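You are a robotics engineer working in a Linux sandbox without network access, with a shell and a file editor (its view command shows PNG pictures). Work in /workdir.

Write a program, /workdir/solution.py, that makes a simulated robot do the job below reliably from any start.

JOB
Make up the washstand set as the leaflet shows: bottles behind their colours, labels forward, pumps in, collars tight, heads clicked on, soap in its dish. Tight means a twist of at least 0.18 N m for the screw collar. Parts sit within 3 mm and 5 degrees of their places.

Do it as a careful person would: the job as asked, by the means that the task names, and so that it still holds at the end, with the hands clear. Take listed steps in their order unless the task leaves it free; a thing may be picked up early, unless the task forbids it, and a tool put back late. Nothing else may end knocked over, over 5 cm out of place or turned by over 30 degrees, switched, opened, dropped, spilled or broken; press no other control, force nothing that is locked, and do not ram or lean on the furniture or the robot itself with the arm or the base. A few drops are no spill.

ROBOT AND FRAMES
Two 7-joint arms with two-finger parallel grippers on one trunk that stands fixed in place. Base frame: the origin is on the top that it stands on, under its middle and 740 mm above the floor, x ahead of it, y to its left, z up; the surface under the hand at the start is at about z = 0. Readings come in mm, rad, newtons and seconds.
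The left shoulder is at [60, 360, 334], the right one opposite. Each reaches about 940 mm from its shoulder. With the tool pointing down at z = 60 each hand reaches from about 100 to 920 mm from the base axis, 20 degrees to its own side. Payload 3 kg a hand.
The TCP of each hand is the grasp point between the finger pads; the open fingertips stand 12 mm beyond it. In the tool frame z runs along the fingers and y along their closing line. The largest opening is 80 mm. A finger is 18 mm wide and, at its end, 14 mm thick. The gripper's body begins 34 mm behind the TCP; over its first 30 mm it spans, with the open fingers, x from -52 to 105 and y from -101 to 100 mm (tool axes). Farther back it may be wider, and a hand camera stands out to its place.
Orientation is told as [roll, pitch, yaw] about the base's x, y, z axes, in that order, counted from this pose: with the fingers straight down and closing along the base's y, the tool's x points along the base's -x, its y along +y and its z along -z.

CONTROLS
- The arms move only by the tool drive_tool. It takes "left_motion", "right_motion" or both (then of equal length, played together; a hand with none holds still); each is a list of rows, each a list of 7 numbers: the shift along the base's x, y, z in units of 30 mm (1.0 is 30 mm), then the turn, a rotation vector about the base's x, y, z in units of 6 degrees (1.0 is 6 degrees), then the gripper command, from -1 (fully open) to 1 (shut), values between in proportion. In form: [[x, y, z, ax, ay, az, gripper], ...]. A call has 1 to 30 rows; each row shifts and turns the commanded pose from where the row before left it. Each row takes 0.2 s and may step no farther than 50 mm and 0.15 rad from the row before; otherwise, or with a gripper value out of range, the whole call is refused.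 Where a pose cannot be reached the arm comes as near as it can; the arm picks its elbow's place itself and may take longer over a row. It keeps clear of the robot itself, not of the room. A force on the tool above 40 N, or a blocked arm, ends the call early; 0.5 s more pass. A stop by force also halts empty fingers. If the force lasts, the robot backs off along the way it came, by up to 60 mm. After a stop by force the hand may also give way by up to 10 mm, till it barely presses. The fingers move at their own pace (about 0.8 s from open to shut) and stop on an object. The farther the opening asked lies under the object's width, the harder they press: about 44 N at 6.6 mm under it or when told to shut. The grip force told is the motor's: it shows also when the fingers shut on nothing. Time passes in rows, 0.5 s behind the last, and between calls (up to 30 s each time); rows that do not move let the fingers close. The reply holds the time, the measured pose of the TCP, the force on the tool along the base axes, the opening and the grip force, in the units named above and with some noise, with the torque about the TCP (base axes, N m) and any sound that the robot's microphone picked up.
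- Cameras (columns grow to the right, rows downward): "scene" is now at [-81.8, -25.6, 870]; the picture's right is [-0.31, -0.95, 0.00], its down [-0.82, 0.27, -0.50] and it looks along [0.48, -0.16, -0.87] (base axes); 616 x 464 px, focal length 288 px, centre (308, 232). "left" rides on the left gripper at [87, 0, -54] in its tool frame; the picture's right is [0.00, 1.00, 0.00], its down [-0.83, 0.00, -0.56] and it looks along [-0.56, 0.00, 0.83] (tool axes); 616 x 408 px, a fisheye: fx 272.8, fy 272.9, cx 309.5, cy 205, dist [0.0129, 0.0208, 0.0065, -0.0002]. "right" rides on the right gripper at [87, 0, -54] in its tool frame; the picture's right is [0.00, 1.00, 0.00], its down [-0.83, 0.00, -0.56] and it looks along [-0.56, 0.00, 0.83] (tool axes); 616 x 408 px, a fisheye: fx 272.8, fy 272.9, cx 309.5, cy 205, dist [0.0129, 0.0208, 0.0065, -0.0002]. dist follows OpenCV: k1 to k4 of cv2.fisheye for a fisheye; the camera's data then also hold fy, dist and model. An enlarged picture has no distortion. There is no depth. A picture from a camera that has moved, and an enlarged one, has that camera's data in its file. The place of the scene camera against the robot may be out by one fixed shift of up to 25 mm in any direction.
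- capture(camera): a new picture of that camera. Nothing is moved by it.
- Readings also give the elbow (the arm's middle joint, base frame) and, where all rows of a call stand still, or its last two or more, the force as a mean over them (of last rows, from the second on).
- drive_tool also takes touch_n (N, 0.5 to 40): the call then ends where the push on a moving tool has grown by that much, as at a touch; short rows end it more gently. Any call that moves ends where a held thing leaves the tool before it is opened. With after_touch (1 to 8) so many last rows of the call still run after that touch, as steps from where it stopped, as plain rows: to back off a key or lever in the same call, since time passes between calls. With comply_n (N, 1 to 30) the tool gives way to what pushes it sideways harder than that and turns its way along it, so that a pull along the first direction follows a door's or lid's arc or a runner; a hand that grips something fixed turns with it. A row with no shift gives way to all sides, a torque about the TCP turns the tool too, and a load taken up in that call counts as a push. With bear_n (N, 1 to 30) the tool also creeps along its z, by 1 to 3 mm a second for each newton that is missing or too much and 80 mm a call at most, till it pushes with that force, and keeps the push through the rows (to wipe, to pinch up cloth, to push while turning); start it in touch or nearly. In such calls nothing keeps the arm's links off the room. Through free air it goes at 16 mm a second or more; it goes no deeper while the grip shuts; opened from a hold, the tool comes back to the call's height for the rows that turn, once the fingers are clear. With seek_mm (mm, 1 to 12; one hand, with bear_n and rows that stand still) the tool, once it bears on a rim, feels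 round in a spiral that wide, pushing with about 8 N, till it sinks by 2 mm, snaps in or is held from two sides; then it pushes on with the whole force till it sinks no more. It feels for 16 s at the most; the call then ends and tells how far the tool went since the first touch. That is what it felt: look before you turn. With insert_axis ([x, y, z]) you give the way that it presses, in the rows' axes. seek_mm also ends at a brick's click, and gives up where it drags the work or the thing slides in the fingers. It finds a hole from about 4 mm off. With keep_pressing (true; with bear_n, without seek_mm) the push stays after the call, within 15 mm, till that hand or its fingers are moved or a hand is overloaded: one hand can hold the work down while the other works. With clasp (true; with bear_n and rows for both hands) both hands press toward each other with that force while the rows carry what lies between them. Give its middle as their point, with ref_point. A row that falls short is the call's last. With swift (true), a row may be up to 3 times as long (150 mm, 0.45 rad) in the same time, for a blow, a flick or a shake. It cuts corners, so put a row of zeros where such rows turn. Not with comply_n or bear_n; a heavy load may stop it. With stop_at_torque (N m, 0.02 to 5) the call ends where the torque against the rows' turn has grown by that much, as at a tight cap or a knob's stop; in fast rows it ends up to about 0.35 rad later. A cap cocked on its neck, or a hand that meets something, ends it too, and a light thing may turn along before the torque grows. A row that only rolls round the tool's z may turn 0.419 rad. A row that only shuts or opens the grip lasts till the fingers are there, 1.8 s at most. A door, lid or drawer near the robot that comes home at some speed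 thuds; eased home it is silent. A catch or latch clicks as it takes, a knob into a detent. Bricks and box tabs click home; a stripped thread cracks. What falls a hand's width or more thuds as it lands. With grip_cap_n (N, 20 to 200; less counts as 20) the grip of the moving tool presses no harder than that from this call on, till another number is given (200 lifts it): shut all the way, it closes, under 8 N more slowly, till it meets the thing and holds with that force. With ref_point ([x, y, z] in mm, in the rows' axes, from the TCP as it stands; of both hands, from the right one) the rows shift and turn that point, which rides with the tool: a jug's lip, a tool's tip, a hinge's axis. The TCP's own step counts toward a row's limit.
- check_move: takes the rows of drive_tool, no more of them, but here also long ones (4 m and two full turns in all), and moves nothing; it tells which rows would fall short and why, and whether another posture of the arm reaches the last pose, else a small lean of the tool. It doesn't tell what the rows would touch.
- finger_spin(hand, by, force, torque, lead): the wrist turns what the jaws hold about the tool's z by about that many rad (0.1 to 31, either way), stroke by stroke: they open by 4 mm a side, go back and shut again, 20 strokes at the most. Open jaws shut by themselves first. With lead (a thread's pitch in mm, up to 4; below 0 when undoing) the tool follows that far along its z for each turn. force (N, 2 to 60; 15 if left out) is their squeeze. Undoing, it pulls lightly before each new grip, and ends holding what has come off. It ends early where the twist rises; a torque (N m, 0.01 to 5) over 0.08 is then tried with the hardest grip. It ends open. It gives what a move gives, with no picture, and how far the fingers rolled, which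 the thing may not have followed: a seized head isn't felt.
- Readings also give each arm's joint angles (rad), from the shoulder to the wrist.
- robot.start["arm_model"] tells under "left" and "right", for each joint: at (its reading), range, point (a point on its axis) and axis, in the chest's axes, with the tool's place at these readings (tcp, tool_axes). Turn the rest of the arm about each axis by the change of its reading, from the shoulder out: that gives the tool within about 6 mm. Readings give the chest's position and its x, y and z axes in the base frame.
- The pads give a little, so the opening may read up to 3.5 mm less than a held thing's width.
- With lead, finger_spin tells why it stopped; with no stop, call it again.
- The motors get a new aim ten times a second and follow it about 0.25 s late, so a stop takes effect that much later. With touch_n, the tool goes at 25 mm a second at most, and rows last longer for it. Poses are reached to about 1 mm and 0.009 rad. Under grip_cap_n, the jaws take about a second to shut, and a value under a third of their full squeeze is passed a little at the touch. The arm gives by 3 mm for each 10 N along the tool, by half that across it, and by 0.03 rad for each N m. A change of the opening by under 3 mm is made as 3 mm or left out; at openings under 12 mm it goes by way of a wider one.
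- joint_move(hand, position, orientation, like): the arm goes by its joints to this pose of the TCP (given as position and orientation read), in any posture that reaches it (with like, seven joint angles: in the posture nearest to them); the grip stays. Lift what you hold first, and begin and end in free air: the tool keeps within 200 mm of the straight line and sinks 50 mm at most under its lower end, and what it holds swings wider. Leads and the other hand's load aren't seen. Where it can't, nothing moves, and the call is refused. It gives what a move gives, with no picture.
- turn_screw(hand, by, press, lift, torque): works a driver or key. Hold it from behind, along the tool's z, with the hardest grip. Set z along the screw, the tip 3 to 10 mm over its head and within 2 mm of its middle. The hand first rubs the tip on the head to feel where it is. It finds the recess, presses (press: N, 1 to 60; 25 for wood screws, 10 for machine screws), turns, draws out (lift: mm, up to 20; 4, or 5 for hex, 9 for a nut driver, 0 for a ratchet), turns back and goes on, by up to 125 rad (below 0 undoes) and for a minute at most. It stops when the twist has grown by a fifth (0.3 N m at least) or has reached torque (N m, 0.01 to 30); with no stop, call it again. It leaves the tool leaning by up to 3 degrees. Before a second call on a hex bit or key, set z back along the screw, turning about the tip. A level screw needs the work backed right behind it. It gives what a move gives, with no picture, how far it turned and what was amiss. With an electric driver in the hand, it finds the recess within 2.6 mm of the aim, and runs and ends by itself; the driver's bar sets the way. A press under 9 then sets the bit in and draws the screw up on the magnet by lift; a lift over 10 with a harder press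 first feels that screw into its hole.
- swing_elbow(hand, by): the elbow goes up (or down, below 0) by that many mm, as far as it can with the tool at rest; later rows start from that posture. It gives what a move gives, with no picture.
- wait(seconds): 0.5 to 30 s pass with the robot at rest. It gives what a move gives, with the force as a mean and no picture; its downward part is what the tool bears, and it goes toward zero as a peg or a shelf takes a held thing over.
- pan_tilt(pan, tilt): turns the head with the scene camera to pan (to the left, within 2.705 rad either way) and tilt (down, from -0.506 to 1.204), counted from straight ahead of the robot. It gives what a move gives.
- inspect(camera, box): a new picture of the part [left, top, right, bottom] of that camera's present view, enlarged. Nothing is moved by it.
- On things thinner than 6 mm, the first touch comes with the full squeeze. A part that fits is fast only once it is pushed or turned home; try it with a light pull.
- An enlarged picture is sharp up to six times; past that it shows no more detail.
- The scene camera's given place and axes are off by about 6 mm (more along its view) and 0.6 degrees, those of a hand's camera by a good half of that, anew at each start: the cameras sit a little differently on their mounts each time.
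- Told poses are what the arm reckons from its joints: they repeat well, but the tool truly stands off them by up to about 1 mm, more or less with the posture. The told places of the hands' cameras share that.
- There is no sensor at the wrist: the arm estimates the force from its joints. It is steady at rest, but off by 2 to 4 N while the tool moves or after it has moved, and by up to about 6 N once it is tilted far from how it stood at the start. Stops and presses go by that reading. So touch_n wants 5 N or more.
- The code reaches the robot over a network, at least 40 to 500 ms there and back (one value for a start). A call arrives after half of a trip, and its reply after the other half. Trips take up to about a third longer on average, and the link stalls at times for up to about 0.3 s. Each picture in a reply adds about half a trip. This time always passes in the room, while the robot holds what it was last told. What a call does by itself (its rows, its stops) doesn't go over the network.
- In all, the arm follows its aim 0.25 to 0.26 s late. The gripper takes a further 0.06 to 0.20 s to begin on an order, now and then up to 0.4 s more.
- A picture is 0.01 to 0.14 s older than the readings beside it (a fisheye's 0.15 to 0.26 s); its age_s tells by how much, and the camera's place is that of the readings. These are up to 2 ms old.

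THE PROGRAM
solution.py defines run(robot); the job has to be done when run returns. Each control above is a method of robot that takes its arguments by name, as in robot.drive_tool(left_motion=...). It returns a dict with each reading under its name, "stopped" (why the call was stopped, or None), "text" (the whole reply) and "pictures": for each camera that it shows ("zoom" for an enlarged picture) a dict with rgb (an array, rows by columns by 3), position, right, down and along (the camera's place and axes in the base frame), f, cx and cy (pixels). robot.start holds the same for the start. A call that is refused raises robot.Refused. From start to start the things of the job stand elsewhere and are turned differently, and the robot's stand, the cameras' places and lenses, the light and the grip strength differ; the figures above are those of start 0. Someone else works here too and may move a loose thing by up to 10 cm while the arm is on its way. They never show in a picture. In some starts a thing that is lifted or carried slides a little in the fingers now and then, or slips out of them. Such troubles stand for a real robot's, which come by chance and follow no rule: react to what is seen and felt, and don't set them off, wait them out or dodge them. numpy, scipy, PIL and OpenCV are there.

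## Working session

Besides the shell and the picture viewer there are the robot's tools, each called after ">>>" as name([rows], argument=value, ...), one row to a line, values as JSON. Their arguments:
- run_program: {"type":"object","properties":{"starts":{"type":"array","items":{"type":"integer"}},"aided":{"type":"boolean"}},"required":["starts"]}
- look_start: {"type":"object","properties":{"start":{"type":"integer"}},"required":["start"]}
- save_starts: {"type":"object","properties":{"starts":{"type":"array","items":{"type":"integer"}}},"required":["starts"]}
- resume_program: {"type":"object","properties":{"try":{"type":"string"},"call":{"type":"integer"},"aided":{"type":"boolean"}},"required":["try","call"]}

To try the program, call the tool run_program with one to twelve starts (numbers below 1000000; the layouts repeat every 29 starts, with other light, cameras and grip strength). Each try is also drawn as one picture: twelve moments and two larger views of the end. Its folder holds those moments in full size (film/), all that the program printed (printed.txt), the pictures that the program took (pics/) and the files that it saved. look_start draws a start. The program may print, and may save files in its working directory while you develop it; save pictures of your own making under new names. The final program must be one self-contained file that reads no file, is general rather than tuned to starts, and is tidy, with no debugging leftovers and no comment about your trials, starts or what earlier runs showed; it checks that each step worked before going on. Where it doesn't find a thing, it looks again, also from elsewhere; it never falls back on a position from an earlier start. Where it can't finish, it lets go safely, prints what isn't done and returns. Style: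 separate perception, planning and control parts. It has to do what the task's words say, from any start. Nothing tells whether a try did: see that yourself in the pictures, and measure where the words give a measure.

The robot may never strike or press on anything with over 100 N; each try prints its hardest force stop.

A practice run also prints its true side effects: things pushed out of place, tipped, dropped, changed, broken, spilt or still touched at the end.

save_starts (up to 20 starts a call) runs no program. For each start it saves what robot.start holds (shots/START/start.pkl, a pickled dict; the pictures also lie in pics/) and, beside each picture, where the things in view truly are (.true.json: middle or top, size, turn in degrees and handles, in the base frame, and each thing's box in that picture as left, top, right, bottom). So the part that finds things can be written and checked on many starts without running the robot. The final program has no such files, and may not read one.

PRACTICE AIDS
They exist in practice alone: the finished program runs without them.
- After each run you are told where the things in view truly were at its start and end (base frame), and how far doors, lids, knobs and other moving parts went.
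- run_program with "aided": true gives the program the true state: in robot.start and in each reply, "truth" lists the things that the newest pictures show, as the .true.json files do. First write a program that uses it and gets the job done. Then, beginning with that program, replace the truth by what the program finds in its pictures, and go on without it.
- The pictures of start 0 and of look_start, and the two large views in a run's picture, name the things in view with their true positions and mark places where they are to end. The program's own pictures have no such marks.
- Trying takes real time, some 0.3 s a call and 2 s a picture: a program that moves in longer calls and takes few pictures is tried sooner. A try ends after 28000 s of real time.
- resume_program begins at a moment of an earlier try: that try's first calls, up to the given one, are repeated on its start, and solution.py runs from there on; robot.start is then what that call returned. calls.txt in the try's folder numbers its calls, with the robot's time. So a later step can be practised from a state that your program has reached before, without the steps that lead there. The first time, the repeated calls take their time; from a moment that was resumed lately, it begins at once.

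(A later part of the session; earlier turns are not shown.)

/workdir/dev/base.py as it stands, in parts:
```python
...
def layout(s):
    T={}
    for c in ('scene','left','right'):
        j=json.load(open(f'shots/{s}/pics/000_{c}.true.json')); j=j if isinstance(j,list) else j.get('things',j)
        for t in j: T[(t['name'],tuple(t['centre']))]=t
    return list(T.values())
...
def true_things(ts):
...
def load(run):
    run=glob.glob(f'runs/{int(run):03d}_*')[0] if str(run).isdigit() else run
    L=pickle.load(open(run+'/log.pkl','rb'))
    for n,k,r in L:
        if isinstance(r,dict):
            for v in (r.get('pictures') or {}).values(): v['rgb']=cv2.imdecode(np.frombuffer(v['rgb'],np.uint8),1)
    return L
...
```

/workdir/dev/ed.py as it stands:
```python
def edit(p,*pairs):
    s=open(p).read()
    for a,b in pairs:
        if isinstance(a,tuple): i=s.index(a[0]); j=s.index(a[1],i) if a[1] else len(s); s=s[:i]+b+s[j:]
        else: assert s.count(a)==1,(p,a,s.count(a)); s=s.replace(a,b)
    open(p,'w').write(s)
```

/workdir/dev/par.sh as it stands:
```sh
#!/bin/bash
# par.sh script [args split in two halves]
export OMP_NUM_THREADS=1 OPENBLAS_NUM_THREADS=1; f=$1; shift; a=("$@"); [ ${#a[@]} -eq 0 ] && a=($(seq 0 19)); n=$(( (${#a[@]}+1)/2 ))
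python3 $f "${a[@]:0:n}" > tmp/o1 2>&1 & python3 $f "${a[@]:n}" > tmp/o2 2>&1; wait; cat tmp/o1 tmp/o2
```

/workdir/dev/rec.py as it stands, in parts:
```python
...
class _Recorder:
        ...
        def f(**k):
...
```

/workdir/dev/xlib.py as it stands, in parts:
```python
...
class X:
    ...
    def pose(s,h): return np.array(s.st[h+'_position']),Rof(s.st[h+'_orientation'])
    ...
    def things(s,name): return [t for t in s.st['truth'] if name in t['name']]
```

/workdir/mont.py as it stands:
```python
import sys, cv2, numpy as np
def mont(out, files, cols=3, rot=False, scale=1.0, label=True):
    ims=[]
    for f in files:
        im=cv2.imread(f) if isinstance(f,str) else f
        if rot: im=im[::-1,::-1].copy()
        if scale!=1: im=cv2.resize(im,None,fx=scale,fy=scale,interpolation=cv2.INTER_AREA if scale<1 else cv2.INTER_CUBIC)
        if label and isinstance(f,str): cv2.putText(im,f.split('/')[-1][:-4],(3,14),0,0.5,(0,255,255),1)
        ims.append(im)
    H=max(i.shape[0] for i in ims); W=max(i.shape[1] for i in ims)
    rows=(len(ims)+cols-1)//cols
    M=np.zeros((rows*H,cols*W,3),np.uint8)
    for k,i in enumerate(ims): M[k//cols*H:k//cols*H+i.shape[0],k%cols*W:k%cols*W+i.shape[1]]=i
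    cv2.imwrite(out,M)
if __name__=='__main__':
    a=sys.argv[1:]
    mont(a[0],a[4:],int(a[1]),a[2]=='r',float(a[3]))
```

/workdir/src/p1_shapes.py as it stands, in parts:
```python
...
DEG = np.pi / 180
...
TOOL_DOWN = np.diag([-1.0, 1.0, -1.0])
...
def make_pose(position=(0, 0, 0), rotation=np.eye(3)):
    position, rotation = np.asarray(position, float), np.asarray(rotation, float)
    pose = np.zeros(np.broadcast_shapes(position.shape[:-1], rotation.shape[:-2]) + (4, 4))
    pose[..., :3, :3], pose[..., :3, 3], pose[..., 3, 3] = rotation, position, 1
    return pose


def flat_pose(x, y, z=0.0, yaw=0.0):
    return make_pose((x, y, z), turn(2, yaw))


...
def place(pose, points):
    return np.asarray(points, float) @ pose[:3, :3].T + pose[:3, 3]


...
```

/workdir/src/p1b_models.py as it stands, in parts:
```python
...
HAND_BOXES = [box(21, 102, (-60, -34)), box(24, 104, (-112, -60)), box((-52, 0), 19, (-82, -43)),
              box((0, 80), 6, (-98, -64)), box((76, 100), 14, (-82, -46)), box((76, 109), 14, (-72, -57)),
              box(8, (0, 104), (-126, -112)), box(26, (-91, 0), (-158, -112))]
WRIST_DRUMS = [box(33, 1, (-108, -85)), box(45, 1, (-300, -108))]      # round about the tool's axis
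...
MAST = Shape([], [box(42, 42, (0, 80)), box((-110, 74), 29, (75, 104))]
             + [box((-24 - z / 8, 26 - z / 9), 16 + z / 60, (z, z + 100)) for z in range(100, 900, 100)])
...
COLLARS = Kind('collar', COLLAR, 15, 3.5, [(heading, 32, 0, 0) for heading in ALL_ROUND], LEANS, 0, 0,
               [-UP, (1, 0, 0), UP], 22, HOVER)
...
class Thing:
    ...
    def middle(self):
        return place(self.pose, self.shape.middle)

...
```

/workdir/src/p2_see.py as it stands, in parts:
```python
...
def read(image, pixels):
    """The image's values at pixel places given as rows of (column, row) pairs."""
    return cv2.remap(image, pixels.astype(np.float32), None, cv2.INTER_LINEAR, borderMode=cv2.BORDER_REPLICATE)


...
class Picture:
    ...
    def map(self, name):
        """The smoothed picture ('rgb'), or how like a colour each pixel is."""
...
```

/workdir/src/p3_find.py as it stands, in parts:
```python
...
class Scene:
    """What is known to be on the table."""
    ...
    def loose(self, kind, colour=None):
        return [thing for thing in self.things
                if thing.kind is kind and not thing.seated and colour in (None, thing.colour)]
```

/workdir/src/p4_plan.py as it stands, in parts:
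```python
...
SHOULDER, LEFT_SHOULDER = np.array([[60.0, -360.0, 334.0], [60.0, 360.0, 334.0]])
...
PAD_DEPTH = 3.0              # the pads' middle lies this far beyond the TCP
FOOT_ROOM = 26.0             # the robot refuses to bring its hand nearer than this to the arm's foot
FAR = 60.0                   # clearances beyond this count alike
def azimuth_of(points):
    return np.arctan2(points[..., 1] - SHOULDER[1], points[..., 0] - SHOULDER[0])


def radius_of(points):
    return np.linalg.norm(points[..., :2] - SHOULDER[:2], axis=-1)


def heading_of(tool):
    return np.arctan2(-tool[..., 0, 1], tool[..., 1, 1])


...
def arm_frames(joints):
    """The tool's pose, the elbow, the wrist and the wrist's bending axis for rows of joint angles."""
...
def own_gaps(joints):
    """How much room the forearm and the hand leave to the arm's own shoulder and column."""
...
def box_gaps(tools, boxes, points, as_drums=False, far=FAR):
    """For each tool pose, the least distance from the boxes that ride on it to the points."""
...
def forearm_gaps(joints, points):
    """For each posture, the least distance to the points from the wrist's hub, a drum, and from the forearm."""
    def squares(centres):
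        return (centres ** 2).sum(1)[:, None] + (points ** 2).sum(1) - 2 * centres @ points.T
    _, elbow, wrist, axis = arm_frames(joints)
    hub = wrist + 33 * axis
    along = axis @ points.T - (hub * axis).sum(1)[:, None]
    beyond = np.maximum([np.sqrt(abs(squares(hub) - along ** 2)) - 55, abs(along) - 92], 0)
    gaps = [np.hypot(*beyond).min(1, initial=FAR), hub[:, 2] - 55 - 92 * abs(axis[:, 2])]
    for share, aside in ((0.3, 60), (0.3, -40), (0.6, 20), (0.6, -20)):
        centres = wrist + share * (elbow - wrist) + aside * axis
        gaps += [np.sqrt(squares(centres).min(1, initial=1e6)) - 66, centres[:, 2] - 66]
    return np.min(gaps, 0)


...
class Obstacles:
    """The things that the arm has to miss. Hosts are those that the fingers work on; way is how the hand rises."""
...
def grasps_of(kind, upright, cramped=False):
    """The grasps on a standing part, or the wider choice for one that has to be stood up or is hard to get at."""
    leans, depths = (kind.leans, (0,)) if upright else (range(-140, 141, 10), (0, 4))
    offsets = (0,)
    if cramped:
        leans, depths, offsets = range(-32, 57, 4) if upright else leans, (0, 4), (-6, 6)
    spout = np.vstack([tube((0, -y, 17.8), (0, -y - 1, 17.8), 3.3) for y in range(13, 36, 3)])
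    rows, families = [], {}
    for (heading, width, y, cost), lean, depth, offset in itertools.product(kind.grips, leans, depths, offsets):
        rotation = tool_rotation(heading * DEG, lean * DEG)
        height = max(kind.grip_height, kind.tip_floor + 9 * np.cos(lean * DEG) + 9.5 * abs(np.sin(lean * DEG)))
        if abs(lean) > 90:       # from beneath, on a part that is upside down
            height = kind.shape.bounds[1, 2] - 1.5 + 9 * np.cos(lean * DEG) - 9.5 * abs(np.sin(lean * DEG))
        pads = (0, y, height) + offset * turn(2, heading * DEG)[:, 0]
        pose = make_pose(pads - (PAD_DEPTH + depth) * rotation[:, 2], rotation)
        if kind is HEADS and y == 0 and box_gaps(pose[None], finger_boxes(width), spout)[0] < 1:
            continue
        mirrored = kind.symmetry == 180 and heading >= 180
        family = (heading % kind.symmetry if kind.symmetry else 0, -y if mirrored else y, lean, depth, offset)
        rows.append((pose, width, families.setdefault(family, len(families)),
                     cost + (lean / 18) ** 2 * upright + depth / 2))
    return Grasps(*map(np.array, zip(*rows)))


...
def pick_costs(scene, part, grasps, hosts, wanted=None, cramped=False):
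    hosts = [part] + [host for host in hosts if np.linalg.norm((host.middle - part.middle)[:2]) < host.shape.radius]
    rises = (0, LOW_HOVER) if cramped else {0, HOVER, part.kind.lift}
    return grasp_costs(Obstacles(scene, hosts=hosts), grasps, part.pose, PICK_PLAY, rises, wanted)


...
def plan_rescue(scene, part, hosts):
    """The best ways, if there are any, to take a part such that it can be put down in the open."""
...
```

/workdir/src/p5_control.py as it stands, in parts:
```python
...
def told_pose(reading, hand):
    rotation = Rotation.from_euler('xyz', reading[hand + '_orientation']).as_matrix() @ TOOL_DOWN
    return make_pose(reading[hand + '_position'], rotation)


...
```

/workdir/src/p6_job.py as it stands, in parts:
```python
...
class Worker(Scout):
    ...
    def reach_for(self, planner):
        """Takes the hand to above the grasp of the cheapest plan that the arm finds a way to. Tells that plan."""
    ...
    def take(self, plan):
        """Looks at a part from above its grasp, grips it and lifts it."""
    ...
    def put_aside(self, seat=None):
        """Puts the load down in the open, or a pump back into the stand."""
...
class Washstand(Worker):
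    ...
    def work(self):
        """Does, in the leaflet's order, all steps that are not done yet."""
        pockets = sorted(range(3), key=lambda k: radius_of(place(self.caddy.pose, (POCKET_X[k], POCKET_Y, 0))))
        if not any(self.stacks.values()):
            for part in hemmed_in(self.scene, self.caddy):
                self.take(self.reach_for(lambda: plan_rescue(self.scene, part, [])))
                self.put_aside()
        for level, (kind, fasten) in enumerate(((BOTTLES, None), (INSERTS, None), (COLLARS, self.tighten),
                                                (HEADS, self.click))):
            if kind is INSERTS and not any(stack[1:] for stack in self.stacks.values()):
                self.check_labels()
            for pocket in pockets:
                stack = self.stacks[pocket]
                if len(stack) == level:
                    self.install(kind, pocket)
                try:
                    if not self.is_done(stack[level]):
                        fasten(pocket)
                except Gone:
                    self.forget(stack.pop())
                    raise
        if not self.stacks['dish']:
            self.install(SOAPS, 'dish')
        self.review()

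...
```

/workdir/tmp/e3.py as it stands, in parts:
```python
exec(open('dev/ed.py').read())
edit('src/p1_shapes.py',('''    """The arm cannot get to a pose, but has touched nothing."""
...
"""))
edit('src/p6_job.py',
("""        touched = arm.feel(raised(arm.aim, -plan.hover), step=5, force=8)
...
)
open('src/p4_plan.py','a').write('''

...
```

```bash
cd /workdir; cat > tmp/a5.py <<'E'
exec(open('dev/base.py').read())
for s in range(20):
    th=[t for t in true_things(layout(s)) if t.kind]
    a=sorted(th,key=lambda t:radius_of(t.middle))[:2]; b=sorted(th,key=lambda t:np.hypot(*t.middle[:2]))[:2]; f=max(th,key=lambda t:radius_of(t.middle))
    print(s,'foot:',[(t.name,round(radius_of(t.middle)),round(azimuth_of(t.middle)/DEG)) for t in a],'mast:',[(t.name[:6],*map(round,t.middle[:2])) for t in b],'far',round(radius_of(f.middle)))
E
python3 tmp/a5.py
```

```text
0 foot: [('soap', 236, 77), ('collar', 363, -20)] mast: [('green ', 140, 29), ('soap', 115, -130)] far 638
1 foot: [('purple bottle', 258, 60), ('collar', 268, -19)] mast: [('green ', 156, -37), ('purple', 189, -136)] far 650
2 foot: [('soap', 252, 64), ('collar', 280, -14)] mast: [('green ', 101, -58), ('soap', 170, -133)] far 665
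3 foot: [('collar', 302, -22), ('collar', 317, -6)] mast: [('green ', 104, 84), ('yellow', 204, 154)] far 571
4 foot: [('purple bottle', 259, 55), ('soap', 262, -6)] mast: [('green ', 118, 23), ('purple', 207, -147)] far 657
5 foot: [('green bottle', 206, 79), ('yellow bottle', 297, 70)] mast: [('yellow', 162, -81), ('green ', 100, -158)] far 677
6 foot: [('soap', 265, 44), ('collar', 275, 17)] mast: [('purple', 79, -70), ('green ', 75, 140)] far 638
7 foot: [('green bottle', 232, 88), ('purple bottle', 321, 61)] mast: [('green ', 68, -128), ('purple', 217, -80)] far 586
8 foot: [('soap', 216, -19), ('green bottle', 261, 60)] mast: [('yellow', 165, 41), ('green ', 189, -133)] far 659
9 foot: [('soap', 211, 46), ('green bottle', 292, 78)] mast: [('green ', 121, -74), ('yellow', 284, 53)] far 624
10 foot: [('soap', 245, 12), ('collar', 247, -18)] mast: [('green ', 118, -81), ('yellow', 225, 85)] far 659
11 foot: [('soap', 236, 8), ('green bottle', 260, 93)] mast: [('green ', 48, -100), ('yellow', 211, 87)] far 662
12 foot: [('collar', 118, -17), ('collar', 182, -62)] mast: [('soap', 17, -166), ('green ', 258, 64)] far 592
13 foot: [('collar', 139, -5), ('collar', 158, -42)] mast: [('green ', 201, 4), ('soap', 202, -177)] far 531
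14 foot: [('green bottle', 243, 75), ('collar', 270, -19)] mast: [('green ', 123, -125), ('yellow', 183, 31)] far 627
15 foot: [('collar', 147, -52), ('collar', 192, -75)] mast: [('green ', 127, -25), ('soap', 100, -132)] far 423
16 foot: [('soap', 243, -1), ('green bottle', 277, 76)] mast: [('green ', 128, -91), ('yellow', 176, 37)] far 679
17 foot: [('collar', 168, -29), ('collar', 170, -57)] mast: [('soap', 150, -84), ('green ', 221, -4)] far 575
18 foot: [('green bottle', 204, 79), ('collar', 334, -24)] mast: [('green ', 100, -160), ('purple', 211, -39)] far 648
19 foot: [('green bottle', 292, 79), ('purple bottle', 324, 59)] mast: [('green ', 116, -73), ('yellow', 141, 66)] far 635
```

```bash
cd /workdir; cat > tmp/e4.py <<'E'
exec(open('dev/ed.py').read())
edit('src/p4_plan.py',
("hub[:, 2] - 55 - 92 * abs(axis[:, 2])]","hub[:, 2] - 55 * np.hypot(*axis.T[:2]) - 92 * abs(axis[:, 2])]"),
("""    offsets = (0,)
    if cramped:
        leans, depths, offsets = range(-32, 57, 4) if upright else leans, (0, 4), (-6, 6)
""","""    grips, offsets = kind.grips, (0,)
    if cramped:
        leans, depths, offsets = range(-32, 57, 3) if upright else leans, (0, 4), (-7, 7)
        if not kind.look_alike and upright:
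            grips = [(heading + aside, *rest) for heading, *rest in grips for aside in (-5, 0, 5)]
"""),("itertools.product(kind.grips, leans, depths, offsets)","itertools.product(grips, leans, depths, offsets)"))
E
python3 tmp/e4.py; cat > tmp/a4.py <<'E'
exec(open('dev/base.py').read())
sc=Scene(); sc.things=true_things(layout(12)); sc.foot=sc.things[-2]
part=min(sc.loose(COLLARS),key=lambda t:radius_of(t.middle)); sc.things=[t for t in sc.things if t is part or t.kind is not COLLARS]
g=grasps_of(COLLARS,True,True); print(len(g.poses))
for az in map(int,sys.argv[1:]):
  for r in (108,113,118,125,135):
    part.pose=flat_pose(*SHOULDER[:2],0,az*DEG)@flat_pose(r,0); t0=time.time()
    c=pick_costs(sc,part,g,[],cramped=True); k=c.argmin(); T=part.pose@g.poses[k]
    print(az,r,np.isfinite(c).sum(),round(c.min(),1),round(heading_of(T)/DEG-az),round(np.degrees(np.arccos(-T[2,2]))),round(time.time()-t0),'s',flush=True)
E
dev/par.sh tmp/a4.py -17 -60
```

```text
8640
-17 108 0 inf -5 32 2 s
-17 113 0 inf -5 32 2 s
-17 118 3 17.6 175 29 2 s
-17 125 29 13.0 175 26 2 s
-17 135 125 4.8 -40 49 3 s
8640
-60 108 0 inf -5 32 2 s
-60 113 0 inf -5 32 2 s
-60 118 11 13.5 0 55 2 s
-60 125 78 6.3 0 52 2 s
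-60 135 272 4.6 0 49 3 s
```

```bash
cd /workdir; cat dev/z2.py | head -40; cut -c1-220 runs/020_start12/printed.txt | head -30
```

```text
QUIET=True
def run(robot):
    import pickle
    park_left_arm(robot); arm=Arm(robot,Calibration()); arm.glide(raised(arm.tool,max(0,380-arm.tool[2,3]))); rng=np.random.default_rng(int(abs(robot.start['right_position'][0])*10)); res=[]
    sc=Scene(); ob=Obstacles(sc); N=6000; tools=[]
    for _ in range(N):
        if rng.random()<.65: a=rng.uniform(-2,2.2); p=SHOULDER*(1,1,0)+rng.uniform(95,230)*turn(2,a)[:,0]
        else: p=rng.uniform(60,190)*turn(2,rng.uniform(-2.2,1.2))[:,0]
        tools.append(make_pose(p+rng.choice([18,18,70,82,137,200])*UP,tool_rotation(rng.uniform(-np.pi,np.pi),rng.uniform(-.5,.95))))
    tools=np.array(tools); q=[];st=[]
    for i in range(0,N,200): a,b=postures(tools[i:i+200]); q.append(a); st.append(b)
    q=np.vstack(q); ok=np.isfinite(np.concatenate(st)); tools,q=tools[ok],q[ok]; body=ob.all
    g=np.min([box_gaps(tools,finger_boxes(48),body),box_gaps(tools,HAND_BOXES,body),box_gaps(tools,WRIST_DRUMS,body,True)],0); keep=(g>3)&(g<52)&(table_gaps(tools,HAND_BOXES)>2)
    tools,q=tools[keep][:450],q[keep][:450]; order=np.argsort(azimuth_of(tools[:,:3,3])); arm.grip(48)
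    for part in np.array_split(order,6):
        az=np.clip(azimuth_of(tools[part,:3,3]).mean(),-1.1,1.1); T=make_pose(place(flat_pose(*SHOULDER[:2],0,az),(330,0,380)),tool_rotation(az,0))
        arm.follow([arm.joints,postures(T[None])[0][0]])
        for i in part:
            T=tools[i]; row=[*((T-arm.aim)[:3,3]/30),*(rotation_vector(T[:3,:3]@arm.aim[:3,:3].T)/6/DEG),-.2]
            try: txt=robot.check_move(right_motion=[[float(v) for v in row]])['text']
            except robot.Refused as e: txt='REF '+str(e)
            res.append((T,q[i],txt))
    pickle.dump(res,open('probe.pkl','wb')); print(len(res),sum('no clear' in r[2] for r in res))
450 46
calls 460 pictures 0 cpu 3
```

```bash
cd /workdir; cat > tmp/a6.py <<'E'
exec(open('dev/base.py').read())
R=[r for d in('runs/020_start12','runs/020_start6') for r in pickle.load(open(d+'/probe.pkl','rb'))]
sc=Scene(); ob=Obstacles(sc); T=np.array([r[0] for r in R]); bad=np.array(['no clear' in r[2] for r in R]); near=radius_of(T[:,:3,3])<231
G=np.stack([box_gaps(T,[b],ob.foot) for b in HAND_BOXES],1); g=G.min(1); w=G.argmin(1)
for k in range(len(HAND_BOXES)):
    m=near&(w==k)&(g<36); o=np.argsort(g[m]); print(k,' '.join(f"{x:.0f}{'X' if b else ''}" for x,b in zip(g[m][o],bad[m][o])))
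print(set(r[2][-160:] for r in R if 'no clear' in r[2]).pop())
E
python3 tmp/a6.py
```

```text
0 4X 5X 5 5X 5 6X 6 6X 6X 7X 7X 8X 8X 8X 8X 9 10 10X 10 10 11X 11X 11 12 12X 12X 13X 13 13X 13 13 14X 14 14X 15X 15 15 15 15 15 15 16 16 16 16 16 16 17 17 17 17 17X 17 18 18 18 19 19 19 19 20 20 20 20X 20 21 21 21 22 22 22 24 24X 24 24 24 24 24 26X 26 26 26 27X 27 27 27 27 27 28 28 28 28 29 29 29 30 30 30 30 30 31 31 31 31 31 32 32 32 33 34 35 35 36
1 3X 4X 6X 8X 8 10X 10X 11X 11X 11 12X 12X 12X 13X 13X 13X 14X 14X 14 14X 14X 15X 15 16X 16X 16 17X 17 17X 18X 18 18X 18 19 20 20 21 21 21X 22X 23 23 25 27 28 28 29 29 29 29 30 30 31 31 32 33 33 33 35 35 36 36
2 4X 9X 10X 13X 14X 18X 18X 22X 25 28 29 30 30 31 31
3 
4 4X 6X 18 33 35
5 6 7 11X 11X 11X 13 15 15X 16X 16X 17X 18X 19X 19X 20 21X 22 23X 24 25 25X 26 26 26 26X 27 28 29 30 30 30 31 32 32 32 32 33 34 35
6 8X
7 23 27 33X
short by 14.0 mm and 0.035 rad; no clear posture reaches the last pose from here; it does with the tool turned by [0.192, 0.14, -0.122] rad about the base axes)
```

```bash
cd /workdir; cat > tmp/e5.py <<'E'
exec(open('dev/ed.py').read())
edit('src/p4_plan.py',("FOOT_ROOM = 26.0 ","FOOT_ROOM = 23.0 "))
edit('src/p6_job.py',("""                self.take(self.reach_for(lambda: plan_rescue(self.scene, part, [])))
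                self.put_aside()
""","""                if plan_rescue(self.scene, part, []):
                    self.take(self.reach_for(lambda: plan_rescue(self.scene, part, [])))
                    self.put_aside()
"""))
E
python3 tmp/e5.py; dev/par.sh dev/stub.py 12 15 | cut -c1-600; python3 dev/build.py dev/truth.py; sed -n 176,203p runs/021_start12/dbg.txt | cut -c1-250
```

```text
12 50s 277 collar c42 l26 DC; out5/1s; out13/1s; out10/1s; out6/1s; rrt 0s; aside collar [184. -72.   0.] 0; out6/1s; out9/1s; soap c26 l10 D; out3/1s; out17/2s; out17/2s; out7/1s; aside soap [200. -40.   0.] 0
15 44s 101 out4/1s; out13/1s; out12/1s; out5/1s; collar c15 l48 ; out3/1s; out9/0s; out9/1s; out8/1s; out6/1s; out18/1s; soap c18 l15 ; out6/1s; out14/1s; out12/1s; out10/1s; out10/1s; out6/1s
2306 lines
[678] == soap cost 24.3 lean 0 t 1318.4 DETOUR 
[682] REFUSED joint_move it found no way there; nothing moved
[683] drive_tool: right hand out of reach, approached as far as the arm can: row 5 (row 5: the arm would meet the robot's body; short by 11.0 mm and 0.035 rad)
[687] == soap cost 39.3 lean 0 t 1340.7 DETOUR 
[691] REFUSED joint_move it found no way there; nothing moved
[692] drive_tool: right hand out of reach, approached as far as the arm can: row 5 (row 5: the arm would meet the robot's body; short by 4.0 mm and 0.017 rad)
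[694] REFUSED joint_move it found no way there; nothing moved
[695] drive_tool: right hand out of reach, approached as far as the arm can: row 2 (row 2: the arm would meet the robot's body; short by 8.0 mm and 0.017 rad)
[695] == soap cost 51.8 lean 4 t 1356.9 DETOUR CRAMPED
[701] take soap score 0.99 sharp 1.0 seen 1.0 moved 0.6 |err [-0.5  0.6  0.6] yaw -0.1 tilt 0.1/0
[718] take soap score 0.99 sharp 0.98 seen 1.0 moved 1.3 |err [-0.6  1.3  0.5] yaw -0.0 tilt 0.2/0
[722] width 39.8 40 17.6
[725] REFUSED joint_move it found no way there; nothing moved
[726] drive_tool: stopped in row 3 (right hand): the arm was blocked (arm near the robot's body); the commanded pose is now the measured one
[726] TROUBLE the move was stopped: stopped in row 3 (right hand): the arm was blocked (arm near the robot's body); the commanded pose is now the measured one
[727] drive_tool: right hand out of reach, approached as far as the arm can: row 7 (row 7: the arm would meet the robot's body; short by 7.0 mm and 0.0 rad)
[728] REFUSED joint_move it found no way there; nothing moved
[729] drive_tool: right hand out of reach, approached as far as the arm can: row 11 (row 11: joint 6 at its end (1 is at the shoulder); short by 10.0 mm and 0.052 rad)
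[730] REFUSED joint_move it found no way there; nothing moved
[731] drive_tool: right hand out of reach, approached as far as the arm can: row 7 (row 7: the arm would meet the robot's body; short by 13.0 mm and 0.052 rad)
[733] REFUSED joint_move it found no way there; nothing moved
[738] held soap score 1.0 sharp 1.0 seen 0.86 slip [-0.05 -0.26 -0.97] 0.3 |err [0.8 0.5 0.8] yaw -0.0 tilt 0.3/0
[740] aside soap [328.  40.   0.] 0
[765] caddy again 0.89 1.9
[765] scene: leaflet [  1.9  -0.5 -18. ] yaw -0.3; caddy [1.  1.2 0.2] yaw 0.1; stand [-0.6 -1.   0. ] yaw 0.2; pump [-0.2  0.5  0. ]; pump [-0.2 -0.1  0.3]; pump [-0.5  0.   0.2]; yellow bottle [ 0.2 -0.3 -0.4] yaw 1.6; green bottle [ 0.4  0.4 -0.6]
[765] == soap cost 8.4 lean 3 t 1498.2  
[769] take soap score 0.97 sharp 0.99 seen 1.0 moved 1.3 |err [0.2 0.8 0.6] yaw -0.2 tilt 0.0/0
[773] width 61.6 62 18.3
```

```bash
cd /workdir; cat > tmp/a7.py <<'E'
exec(open('dev/base.py').read())
sc=Scene(); ob=Obstacles(sc); mast=place(sc.things[0].pose,MAST.skin)
L=load(sys.argv[1])
for i in map(int,sys.argv[2:]):
    n,k,r=L[i]
    if not isinstance(r,dict):
        T=make_pose(k['position'],Rotation.from_euler('xyz',k['orientation']).as_matrix()@TOOL_DOWN); q=np.array([k['like']]); n='REF'
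    else: q=np.array([r['right_joint angles']]); T=told_pose(r,'right')
    T=T[None]; g=[box_gaps(T,[b],ob.foot)[0] for b in HAND_BOXES]; m=[box_gaps(T,[b],mast)[0] for b in HAND_BOXES]
    print(i,n,T[0,:3,3].round(),'h',round(heading_of(T[0])/DEG),'q',q[0],'own',own_gaps(q).round(),'foot',round(min(g)),np.argmin(g),'mast',round(min(m)),np.argmin(m),'drum',box_gaps(T,WRIST_DRUMS,mast,True).round(),'fore',forearm_gaps(q,mast).round(),'wrist',arm_frames(q)[2][0].round())
E
python3 tmp/a7.py runs/021_start12 681 682 683 690 691 692 694 695 717 722 724 725 726 727 728 729 730 731
```

```text
681 joint_move [112. -72. 118.] h -80 q [ 1.11  0.15  0.87  2.97  1.51 -0.57  1.79] own [25.] foot 60 0 mast 30 4 drum [57.] fore [5.] wrist [ -35. -158.  264.]
682 REF [  17. -165.   78.] h -91 q [ 0.81  0.19  1.22  2.87  2.42 -0.27  1.18] own [5.] foot 60 0 mast 39 5 drum [60.] fore [0.] wrist [ -64. -130.  285.]
683 drive_tool [  96. -112.   99.] h -83 q [ 1.08  0.15  0.93  2.94  1.83 -0.46  1.58] own [30.] foot 60 0 mast 31 4 drum [60.] fore [0.] wrist [ -46. -149.  269.]
690 joint_move [111. -72. 118.] h -80 q [ 1.09  0.15  0.89  2.98  1.49 -0.58  1.81] own [23.] foot 60 0 mast 29 4 drum [58.] fore [7.] wrist [ -35. -161.  263.]
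691 REF [  17. -165.   78.] h -91 q [ 0.81  0.19  1.22  2.87  2.42 -0.27  1.18] own [5.] foot 60 0 mast 39 5 drum [60.] fore [0.] wrist [ -64. -130.  285.]
692 drive_tool [  93. -117.   98.] h -83 q [ 1.05  0.15  0.96  2.94  1.87 -0.44  1.55] own [29.] foot 60 0 mast 31 4 drum [60.] fore [0.] wrist [ -47. -148.  271.]
694 REF [224. -35. 270.] h -110 q [ 0.55 -0.65  1.06  2.86  2.15 -0.07  1.26] own [46.] foot 60 0 mast 60 0 drum [60.] fore [25.] wrist [ 44. -97. 390.]
695 drive_tool [131. -66. 138.] h -85 q [ 1.06  0.03  0.87  2.96  1.58 -0.49  1.73] own [26.] foot 60 0 mast 44 0 drum [60.] fore [0.] wrist [ -23. -145.  282.]
717 drive_tool [  16. -172.   34.] h -91 q [ 1.5   0.28  0.6   2.89  2.1  -0.14  1.58] own [62.] foot 58 2 mast 17 5 drum [60.] fore [9.] wrist [ -72. -156.  241.]
722 drive_tool [  18. -171.   25.] h -91 q [ 1.67  0.3   0.42  2.88  2.12 -0.1   1.56] own [63.] foot 53 2 mast 16 5 drum [60.] fore [7.] wrist [ -70. -153.  231.]
724 drive_tool [  17. -170.   35.] h -91 q [ 1.43  0.29  0.65  2.88  2.12 -0.17  1.53] own [62.] foot 60 0 mast 16 5 drum [60.] fore [4.] wrist [ -70. -150.  241.]
725 REF [ 165. -130.  115.] h -124 q [ 1.44 -0.04  0.32  3.02  1.8  -0.3   2.06] own [43.] foot 60 0 mast 47 0 drum [60.] fore [0.] wrist [  22. -151.  288.]
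726 drive_tool [  34. -164.   41.] h -94 q [ 1.42  0.27  0.61  2.89  2.12 -0.18  1.54] own [63.] foot 60 0 mast 16 5 drum [60.] fore [0.] wrist [ -58. -145.  245.]
727 drive_tool [  34. -163.   90.] h -94 q [ 0.45  0.47  1.54  2.93  2.05 -0.54  1.55] own [-0.] foot 60 0 mast 35 5 drum [60.] fore [0.] wrist [ -58. -145.  294.]
728 REF [130. -54. 172.] h -77 q [ 0.4  -0.08  1.63  2.97  1.61 -0.56  1.64] own [3.] foot 60 0 mast 42 4 drum [60.] fore [0.] wrist [ -38. -152.  285.]
729 drive_tool [122. -68. 151.] h -80 q [ 1.28  0.02  0.74  2.98  1.6  -0.57  1.71] own [29.] foot 60 0 mast 43 5 drum [60.] fore [4.] wrist [ -39. -158.  280.]
730 REF [  34. -164.   90.] h -94 q [ 0.45  0.47  1.54  2.93  2.05 -0.54  1.55] own [-0.] foot 60 0 mast 35 5 drum [60.] fore [0.] wrist [ -58. -145.  294.]
731 drive_tool [  96. -130.   96.] h -85 q [ 1.3   0.15  0.73  2.93  1.95 -0.45  1.53] own [43.] foot 60 0 mast 36 5 drum [60.] fore [1.] wrist [ -51. -150.  265.]
```

>>> run_program(starts=[3,5,7,11,12,13,15,18], aided=true)

```text
start 3: the program ran to its end; ended at 1160 s after 585 calls; force stops 0; side effects: none; picture: runs/027_start3/film.png
truly, at the start (base frame, mm): cement caddy middle [284.0, -171.0, 18.0], turned 164.0 degrees; yellow pump bottle middle [204.0, 154.0, 57.0], turned -43.0 degrees; pump insert middle [527.0, -245.0, 89.0], turned -32.0 degrees; green pump bottle middle [104.0, 84.0, 57.0], turned -64.0 degrees; pump insert middle [578.0, -277.0, 89.0], turned -32.0 degrees; purple pump bottle middle [302.0, 74.0, 57.0], turned 15.0 degrees; pump insert middle [629.0, -308.0, 89.0], turned -32.0 degrees; pink soap cake middle [396.0, -26.0, 12.0], turned 147.0 degrees; screw collar middle [375.0, -394.0, 9.0], turned -28.0 degrees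; pump head middle [441.0, -300.0, 20.0], turned 134.0 degrees; screw collar middle [340.0, -472.0, 9.0], turned -48.0 degrees; pump head middle [484.0, -345.0, 20.0], turned 134.0 degrees; screw collar middle [435.0, -438.0, 9.0], turned -102.0 degrees; pump head middle [530.0, -396.0, 20.0], turned -35.0 degrees; washstand set leaflet middle [527.0, 77.0, 133.0], turned -48.0 degrees; pump stand middle [578.0, -277.0, 62.0], turned -32.0 degrees
truly, at the end (base frame, mm): cement caddy middle [285.0, -171.0, 18.0], turned 164.0 degrees; yellow pump bottle middle [352.0, -226.0, 69.0], turned 164.0 degrees; pump insert middle [352.0, -226.0, 89.0], turned -30.0 degrees; green pump bottle middle [275.0, -205.0, 69.0], turned 164.0 degrees; pump insert middle [275.0, -206.0, 89.0], turned -5.0 degrees; purple pump bottle middle [197.0, -184.0, 69.0], turned 164.0 degrees; pump insert middle [197.0, -184.0, 89.0], turned 46.0 degrees; pink soap cake middle [297.0, -128.0, 24.0], turned -16.0 degrees; screw collar middle [197.0, -184.0, 121.0], turned -134.0 degrees; pump head middle [355.0, -215.0, 159.0], turned 163.0 degrees; screw collar middle [275.0, -205.0, 121.0], turned 163.0 degrees; pump head middle [278.0, -194.0, 160.0], turned 165.0 degrees; screw collar middle [352.0, -226.0, 121.0], turned 139.0 degrees; pump head middle [201.0, -173.0, 159.0], turned 165.0 degrees; washstand set leaflet middle [527.0, 77.0, 133.0], turned -48.0 degrees; peg board middle [476.0, -353.0, 8.0], turned -46.0 degrees
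The washstand set is made up.
calls 585 pictures 73 cpu 66

start 5: the program ran to its end; ended at 644 s after 411 calls; force stops 0; side effects: none; picture: runs/027_start5/film.png
truly, at the start (base frame, mm): cement caddy middle [383.0, -258.0, 18.0], turned 128.0 degrees; yellow pump bottle middle [162.0, -81.0, 57.0], turned -35.0 degrees; pump insert middle [639.0, -345.0, 89.0], turned -36.0 degrees; green pump bottle middle [100.0, -158.0, 57.0], turned -37.0 degrees; pump insert middle [687.0, -381.0, 89.0], turned -36.0 degrees; purple pump bottle middle [275.0, -95.0, 57.0], turned -54.0 degrees; pump insert middle [735.0, -417.0, 89.0], turned -36.0 degrees; pink soap cake middle [362.0, 103.0, 12.0], turned -155.0 degrees; screw collar middle [374.0, -486.0, 9.0], turned -25.0 degrees; pump head middle [572.0, -390.0, 20.0], turned 40.0 degrees; screw collar middle [498.0, -458.0, 9.0], turned 91.0 degrees; pump head middle [603.0, -454.0, 20.0], turned -134.0 degrees; screw collar middle [482.0, -569.0, 9.0], turned -14.0 degrees; pump head middle [654.0, -490.0, 20.0], turned 129.0 degrees; washstand set leaflet middle [609.0, -36.0, 133.0], turned -44.0 degrees; peg board middle [606.0, -449.0, 8.0], turned -51.0 degrees
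truly, at the end (base frame, mm): cement caddy middle [383.0, -258.0, 18.0], turned 128.0 degrees; yellow pump bottle middle [119.0, -51.0, 26.0], turned 28.0 degrees; pump insert middle [639.0, -345.0, 89.0], turned -36.0 degrees; green pump bottle middle [356.0, -280.0, 69.0], turned 128.0 degrees; pump insert middle [687.0, -381.0, 89.0], turned -36.0 degrees; purple pump bottle middle [307.0, -216.0, 69.0], turned 128.0 degrees; pump insert middle [735.0, -417.0, 89.0], turned -36.0 degrees; pink soap cake middle [362.0, 103.0, 12.0], turned -155.0 degrees; screw collar middle [374.0, -486.0, 9.0], turned -25.0 degrees; pump head middle [572.0, -390.0, 20.0], turned 40.0 degrees; screw collar middle [498.0, -458.0, 9.0], turned 91.0 degrees; pump head middle [603.0, -454.0, 20.0], turned -134.0 degrees; screw collar middle [482.0, -569.0, 9.0], turned -14.0 degrees; pump head middle [654.0, -490.0, 20.0], turned 129.0 degrees
Mishap: the purple bottle was not found.
Mishap: the arm was stopped: stopped (right hand): the held thing left the tool; the commanded pose is now the measured one.
Mishap: a part cannot be gripped where it is.
Mishap: a part cannot be gripped where it is.
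Mishap: a part cannot be gripped where it is.
Mishap: a part cannot be gripped where it is.
Mishap: a part cannot be gripped where it is.
Mishap: a part cannot be gripped where it is.
Mishap: a part cannot be gripped where it is.
Mishap: a part cannot be gripped where it is.
Mishap: a part cannot be gripped where it is.
Mishap: a part cannot be gripped where it is.
Not done: bottle (yellow), pump (yellow), collar (yellow), head (yellow), pump (green), collar (green), head (green), pump (purple), collar (purple), head (purple), soap
calls 411 pictures 138 cpu 552

start 7: the program ran to its end; ended at 1037 s after 519 calls; force stops 0; side effects: none; picture: runs/027_start7/film.png
truly, at the start (base frame, mm): cement caddy middle [341.0, -159.0, 18.0], turned -139.0 degrees; yellow pump bottle middle [273.0, 32.0, 57.0], turned -23.0 degrees; pump insert middle [572.0, -248.0, 89.0], turned -52.0 degrees; green pump bottle middle [68.0, -128.0, 57.0], turned -15.0 degrees; pump insert middle [609.0, -295.0, 89.0], turned -52.0 degrees; purple pump bottle middle [217.0, -80.0, 57.0], turned -44.0 degrees; pump insert middle [646.0, -342.0, 89.0], turned -52.0 degrees; pink soap cake middle [419.0, -320.0, 12.0], turned 55.0 degrees; screw collar middle [379.0, -412.0, 9.0], turned -44.0 degrees; pump head middle [534.0, -399.0, 20.0], turned 135.0 degrees; screw collar middle [479.0, -355.0, 9.0], turned -6.0 degrees; pump head middle [577.0, -443.0, 20.0], turned 135.0 degrees; screw collar middle [415.0, -525.0, 9.0], turned -53.0 degrees; pump head middle [621.0, -487.0, 20.0], turned 135.0 degrees; washstand set leaflet middle [588.0, 50.0, 133.0], turned -41.0 degrees; pump stand middle [609.0, -295.0, 62.0], turned -52.0 degrees
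truly, at the end (base frame, mm): cement caddy middle [341.0, -159.0, 18.0], turned -139.0 degrees; yellow pump bottle middle [425.0, -133.0, 69.0], turned -139.0 degrees; pump insert middle [365.0, -186.0, 89.0], turned -154.0 degrees; green pump bottle middle [365.0, -186.0, 69.0], turned -139.0 degrees; pump insert middle [426.0, -133.0, 89.0], turned 121.0 degrees; purple pump bottle middle [305.0, -238.0, 69.0], turned -139.0 degrees; pump insert middle [304.0, -237.0, 89.0], turned -32.0 degrees; pink soap cake middle [311.0, -127.0, 24.0], turned -138.0 degrees; screw collar middle [425.0, -133.0, 121.0], turned 109.0 degrees; pump head middle [418.0, -124.0, 160.0], turned -139.0 degrees; screw collar middle [365.0, -186.0, 121.0], turned 23.0 degrees; pump head middle [357.0, -177.0, 160.0], turned -139.0 degrees; screw collar middle [305.0, -238.0, 121.0], turned -12.0 degrees; pump head middle [296.0, -229.0, 161.0], turned -138.0 degrees; washstand set leaflet middle [588.0, 50.0, 133.0], turned -41.0 degrees; pump stand middle [609.0, -295.0, 62.0], turned -52.0 degrees
The washstand set is made up.
calls 519 pictures 74 cpu 108

start 11: the program ran to its end; ended at 1192 s after 533 calls; force stops 0; side effects: none; picture: runs/027_start11/film.png
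truly, at the start (base frame, mm): cement caddy middle [426.0, -185.0, 18.0], turned -163.0 degrees; yellow pump bottle middle [211.0, 87.0, 57.0], turned 96.0 degrees; pump insert middle [629.0, -288.0, 89.0], turned -39.0 degrees; green pump bottle middle [48.0, -100.0, 57.0], turned -18.0 degrees; pump insert middle [676.0, -326.0, 89.0], turned -39.0 degrees; purple pump bottle middle [299.0, -48.0, 57.0], turned 87.0 degrees; pump insert middle [722.0, -364.0, 89.0], turned -39.0 degrees; pink soap cake middle [294.0, -328.0, 12.0], turned -66.0 degrees; screw collar middle [461.0, -436.0, 9.0], turned -31.0 degrees; pump head middle [596.0, -382.0, 20.0], turned 117.0 degrees; screw collar middle [497.0, -538.0, 9.0], turned -18.0 degrees; pump head middle [624.0, -437.0, 20.0], turned 117.0 degrees; screw collar middle [467.0, -608.0, 9.0], turned -53.0 degrees; pump head middle [653.0, -492.0, 20.0], turned 117.0 degrees; washstand set leaflet middle [586.0, 38.0, 133.0], turned -41.0 degrees; pump stand middle [676.0, -326.0, 62.0], turned -39.0 degrees
truly, at the end (base frame, mm): cement caddy middle [427.0, -185.0, 18.0], turned -163.0 degrees; yellow pump bottle middle [513.0, -195.0, 69.0], turned -164.0 degrees; pump insert middle [438.0, -219.0, 89.0], turned 107.0 degrees; green pump bottle middle [437.0, -219.0, 69.0], turned -164.0 degrees; pump insert middle [514.0, -195.0, 89.0], turned 134.0 degrees; purple pump bottle middle [360.0, -242.0, 69.0], turned -165.0 degrees; pump insert middle [361.0, -242.0, 89.0], turned 41.0 degrees; pink soap cake middle [413.0, -142.0, 24.0], turned -163.0 degrees; screw collar middle [360.0, -242.0, 121.0], turned 39.0 degrees; pump head middle [435.0, -207.0, 159.0], turned -163.0 degrees; screw collar middle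 [437.0, -219.0, 121.0], turned -153.0 degrees; pump head middle [511.0, -184.0, 159.0], turned -164.0 degrees; screw collar middle [513.0, -195.0, 121.0], turned 135.0 degrees; pump head middle [357.0, -230.0, 160.0], turned -163.0 degrees; washstand set leaflet middle [586.0, 38.0, 133.0], turned -41.0 degrees; pump stand middle [676.0, -326.0, 62.0], turned -39.0 degrees
The washstand set is made up.
calls 533 pictures 77 cpu 149

start 12: the program ran to its end; ended at 1297 s after 658 calls; force stops 0; side effects: none; picture: runs/027_start12/film.png
truly, at the start (base frame, mm): cement caddy middle [329.0, -250.0, 18.0], turned 73.0 degrees; yellow pump bottle middle [425.0, 106.0, 57.0], turned -9.0 degrees; pump insert middle [438.0, -499.0, 89.0], turned -90.0 degrees; green pump bottle middle [258.0, 64.0, 57.0], turned -119.0 degrees; pump insert middle [438.0, -559.0, 89.0], turned -90.0 degrees; purple pump bottle middle [350.0, -51.0, 57.0], turned 82.0 degrees; pump insert middle [438.0, -619.0, 89.0], turned -90.0 degrees; pink soap cake middle [17.0, -166.0, 12.0], turned 89.0 degrees; screw collar middle [173.0, -395.0, 9.0], turned -105.0 degrees; pump head middle [305.0, -505.0, 20.0], turned 88.0 degrees; screw collar middle [144.0, -521.0, 9.0], turned -95.0 degrees; pump head middle [302.0, -567.0, 20.0], turned 88.0 degrees; screw collar middle [62.0, -604.0, 9.0], turned -83.0 degrees; pump head middle [300.0, -629.0, 20.0], turned 88.0 degrees; washstand set leaflet middle [599.0, -185.0, 133.0], turned -94.0 degrees; pump stand middle [438.0, -559.0, 62.0], turned -90.0 degrees
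truly, at the end (base frame, mm): cement caddy middle [329.0, -250.0, 18.0], turned 73.0 degrees; yellow pump bottle middle [272.0, -316.0, 69.0], turned 73.0 degrees; pump insert middle [319.0, -163.0, 89.0], turned -133.0 degrees; green pump bottle middle [296.0, -239.0, 69.0], turned 73.0 degrees; pump insert middle [296.0, -240.0, 89.0], turned -15.0 degrees; purple pump bottle middle [319.0, -162.0, 69.0], turned 73.0 degrees; pink soap cake middle [372.0, -263.0, 24.0], turned -107.0 degrees; screw collar middle [296.0, -239.0, 121.0], turned 94.0 degrees; pump head middle [283.0, -320.0, 160.0], turned 73.0 degrees; screw collar middle [319.0, -162.0, 121.0], turned -138.0 degrees; pump head middle [307.0, -243.0, 159.0], turned 73.0 degrees; screw collar middle [272.0, -316.0, 121.0], turned -49.0 degrees; pump head middle [330.0, -166.0, 159.0], turned 73.0 degrees; washstand set leaflet middle [599.0, -185.0, 133.0], turned -94.0 degrees; pump stand middle [438.0, -560.0, 62.0], turned -90.0 degrees; peg board middle [291.0, -566.0, 8.0], turned -92.0 degrees
The washstand set is made up.
calls 658 pictures 80 cpu 102

start 13: the program ran to its end; ended at 1270 s after 728 calls; force stops 0; side effects: none; picture: runs/027_start13/film.png
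truly, at the start (base frame, mm): cement caddy middle [358.0, -259.0, 18.0], turned 91.0 degrees; yellow pump bottle middle [377.0, 66.0, 57.0], turned -62.0 degrees; pump insert middle [406.0, -467.0, 89.0], turned -73.0 degrees; green pump bottle middle [201.0, 4.0, 57.0], turned -114.0 degrees; pump insert middle [424.0, -524.0, 89.0], turned -73.0 degrees; purple pump bottle middle [324.0, -42.0, 57.0], turned 123.0 degrees; pump insert middle [441.0, -581.0, 89.0], turned -73.0 degrees; pink soap cake middle [202.0, -177.0, 12.0], turned 94.0 degrees; screw collar middle [198.0, -373.0, 9.0], turned -122.0 degrees; pump head middle [299.0, -475.0, 20.0], turned 95.0 degrees; screw collar middle [178.0, -465.0, 9.0], turned -68.0 degrees; pump head middle [298.0, -540.0, 20.0], turned -55.0 degrees; screw collar middle [206.0, -618.0, 9.0], turned -97.0 degrees; pump head middle [311.0, -599.0, 20.0], turned 95.0 degrees; washstand set leaflet middle [568.0, -103.0, 133.0], turned -84.0 degrees; pump stand middle [424.0, -524.0, 62.0], turned -73.0 degrees
truly, at the end (base frame, mm): cement caddy middle [358.0, -259.0, 18.0], turned 91.0 degrees; yellow pump bottle middle [325.0, -340.0, 69.0], turned 91.0 degrees; green pump bottle middle [323.0, -260.0, 69.0], turned 89.0 degrees; pump insert middle [320.0, -179.0, 90.0], turned -164.0 degrees; purple pump bottle middle [321.0, -179.0, 69.0], turned 91.0 degrees; pump insert middle [325.0, -340.0, 89.0], turned -62.0 degrees; pink soap cake middle [202.0, -177.0, 12.0], turned 94.0 degrees; pump head middle [299.0, -475.0, 20.0], turned 95.0 degrees; screw collar middle [325.0, -340.0, 121.0], turned -2.0 degrees
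Mishap: the collar is not where it was.
Mishap: the collar does not sit well in its place.
Mishap: the collar is not where it was.
Mishap: the collar was not found.
Mishap: the collar was not found.
Mishap: the collar was not found.
Mishap: the collar was not found.
Mishap: the collar was not found.
Mishap: the collar was not found.
Mishap: the collar was not found.
Mishap: the collar was not found.
Mishap: the collar was not found.
Not done: head (yellow), head (green), collar (purple), head (purple), soap
calls 728 pictures 156 cpu 107

start 15: the program ran to its end; ended at 1004 s after 608 calls; force stops 0; side effects: none; picture: runs/027_start15/film.png
truly, at the start (base frame, mm): cement caddy middle [308.0, -279.0, 18.0], turned -4.0 degrees; yellow pump bottle middle [357.0, -59.0, 57.0], turned -71.0 degrees; pump insert middle [377.0, -481.0, 89.0], turned -84.0 degrees; green pump bottle middle [127.0, -25.0, 57.0], turned 57.0 degrees; pump insert middle [384.0, -541.0, 89.0], turned -84.0 degrees; purple pump bottle middle [251.0, -80.0, 57.0], turned -63.0 degrees; pump insert middle [390.0, -600.0, 89.0], turned -84.0 degrees; pink soap cake middle [100.0, -132.0, 12.0], turned -158.0 degrees; screw collar middle [151.0, -476.0, 9.0], turned -62.0 degrees; pump head middle [265.0, -519.0, 20.0], turned 87.0 degrees; screw collar middle [111.0, -545.0, 9.0], turned -61.0 degrees; pump head middle [261.0, -581.0, 20.0], turned 87.0 degrees; screw collar middle [178.0, -620.0, 9.0], turned -104.0 degrees; pump head middle [258.0, -643.0, 20.0], turned 87.0 degrees; washstand set leaflet middle [588.0, -304.0, 133.0], turned -95.0 degrees; peg board middle [250.0, -580.0, 8.0], turned -93.0 degrees
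truly, at the end (base frame, mm): cement caddy middle [308.0, -279.0, 18.0], turned -4.0 degrees; yellow pump bottle middle [231.0, -238.0, 69.0], turned -4.0 degrees; pump insert middle [377.0, -482.0, 89.0], turned -84.0 degrees; green pump bottle middle [312.0, -244.0, 69.0], turned -4.0 degrees; pump insert middle [384.0, -542.0, 89.0], turned -84.0 degrees; purple pump bottle middle [391.0, -249.0, 69.0], turned -5.0 degrees; pump insert middle [390.0, -602.0, 89.0], turned 86.0 degrees; pink soap cake middle [100.0, -132.0, 12.0], turned -158.0 degrees; screw collar middle [151.0, -476.0, 9.0], turned -62.0 degrees; pump head middle [265.0, -519.0, 20.0], turned 87.0 degrees; screw collar middle [111.0, -545.0, 9.0], turned -61.0 degrees; pump head middle [261.0, -581.0, 20.0], turned 87.0 degrees; screw collar middle [178.0, -620.0, 9.0], turned -104.0 degrees; pump head middle [258.0, -643.0, 20.0], turned 87.0 degrees; pump stand middle [383.0, -542.0, 62.0], turned -84.0 degrees; peg board middle [250.0, -580.0, 8.0], turned -93.0 degrees
Mishap: the pump is not seen in the fingers.
Mishap: the pump is not seen in the fingers.
Mishap: the pump is not seen in the fingers.
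Mishap: the pump is not seen in the fingers.
Mishap: the pump is not seen in the fingers.
Mishap: the pump is not seen in the fingers.
Mishap: the pump is not seen in the fingers.
Mishap: the pump is not seen in the fingers.
Mishap: the pump is not seen in the fingers.
Mishap: the pump is not seen in the fingers.
Mishap: the pump is not seen in the fingers.
Mishap: the pump is not seen in the fingers.
Not done: pump (yellow), collar (yellow), head (yellow), pump (green), collar (green), head (green), pump (purple), collar (purple), head (purple), soap
calls 608 pictures 157 cpu 103

start 18: the program ran to its end; ended at 1064 s after 521 calls; force stops 0; side effects: none; picture: runs/027_start18/film.png
truly, at the start (base frame, mm): cement caddy middle [362.0, -255.0, 18.0], turned -96.0 degrees; yellow pump bottle middle [196.0, 100.0, 57.0], turned 12.0 degrees; pump insert middle [641.0, -258.0, 89.0], turned -56.0 degrees; green pump bottle middle [100.0, -160.0, 57.0], turned -27.0 degrees; pump insert middle [674.0, -308.0, 89.0], turned -56.0 degrees; purple pump bottle middle [211.0, -39.0, 57.0], turned -14.0 degrees; pump insert middle [708.0, -357.0, 89.0], turned -56.0 degrees; pink soap cake middle [399.0, -6.0, 12.0], turned 98.0 degrees; screw collar middle [366.0, -494.0, 9.0], turned -76.0 degrees; pump head middle [542.0, -349.0, 20.0], turned 141.0 degrees; screw collar middle [411.0, -455.0, 9.0], turned -52.0 degrees; pump head middle [590.0, -388.0, 20.0], turned 141.0 degrees; screw collar middle [538.0, -481.0, 9.0], turned -111.0 degrees; pump head middle [638.0, -427.0, 20.0], turned 141.0 degrees; washstand set leaflet middle [568.0, 51.0, 133.0], turned -43.0 degrees; peg board middle [583.0, -397.0, 8.0], turned -39.0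 degrees
truly, at the end (base frame, mm): cement caddy middle [362.0, -255.0, 18.0], turned -96.0 degrees; yellow pump bottle middle [405.0, -178.0, 69.0], turned -97.0 degrees; pump insert middle [388.0, -338.0, 89.0], turned 39.0 degrees; green pump bottle middle [397.0, -258.0, 69.0], turned -96.0 degrees; pump insert middle [405.0, -178.0, 89.0], turned -132.0 degrees; purple pump bottle middle [388.0, -338.0, 69.0], turned -96.0 degrees; pump insert middle [397.0, -257.0, 89.0], turned -9.0 degrees; pink soap cake middle [318.0, -251.0, 24.0], turned 84.0 degrees; screw collar middle [388.0, -338.0, 121.0], turned -50.0 degrees; pump head middle [385.0, -256.0, 159.0], turned -95.0 degrees; screw collar middle [397.0, -258.0, 121.0], turned -68.0 degrees; pump head middle [393.0, -177.0, 160.0], turned -96.0 degrees; screw collar middle [405.0, -178.0, 121.0], turned -156.0 degrees; pump head middle [376.0, -337.0, 160.0], turned -96.0 degrees; washstand set leaflet middle [568.0, 51.0, 133.0], turned -43.0 degrees; peg board middle [583.0, -397.0, 8.0], turned -39.0 degrees
The washstand set is made up.
calls 521 pictures 75 cpu 177
```

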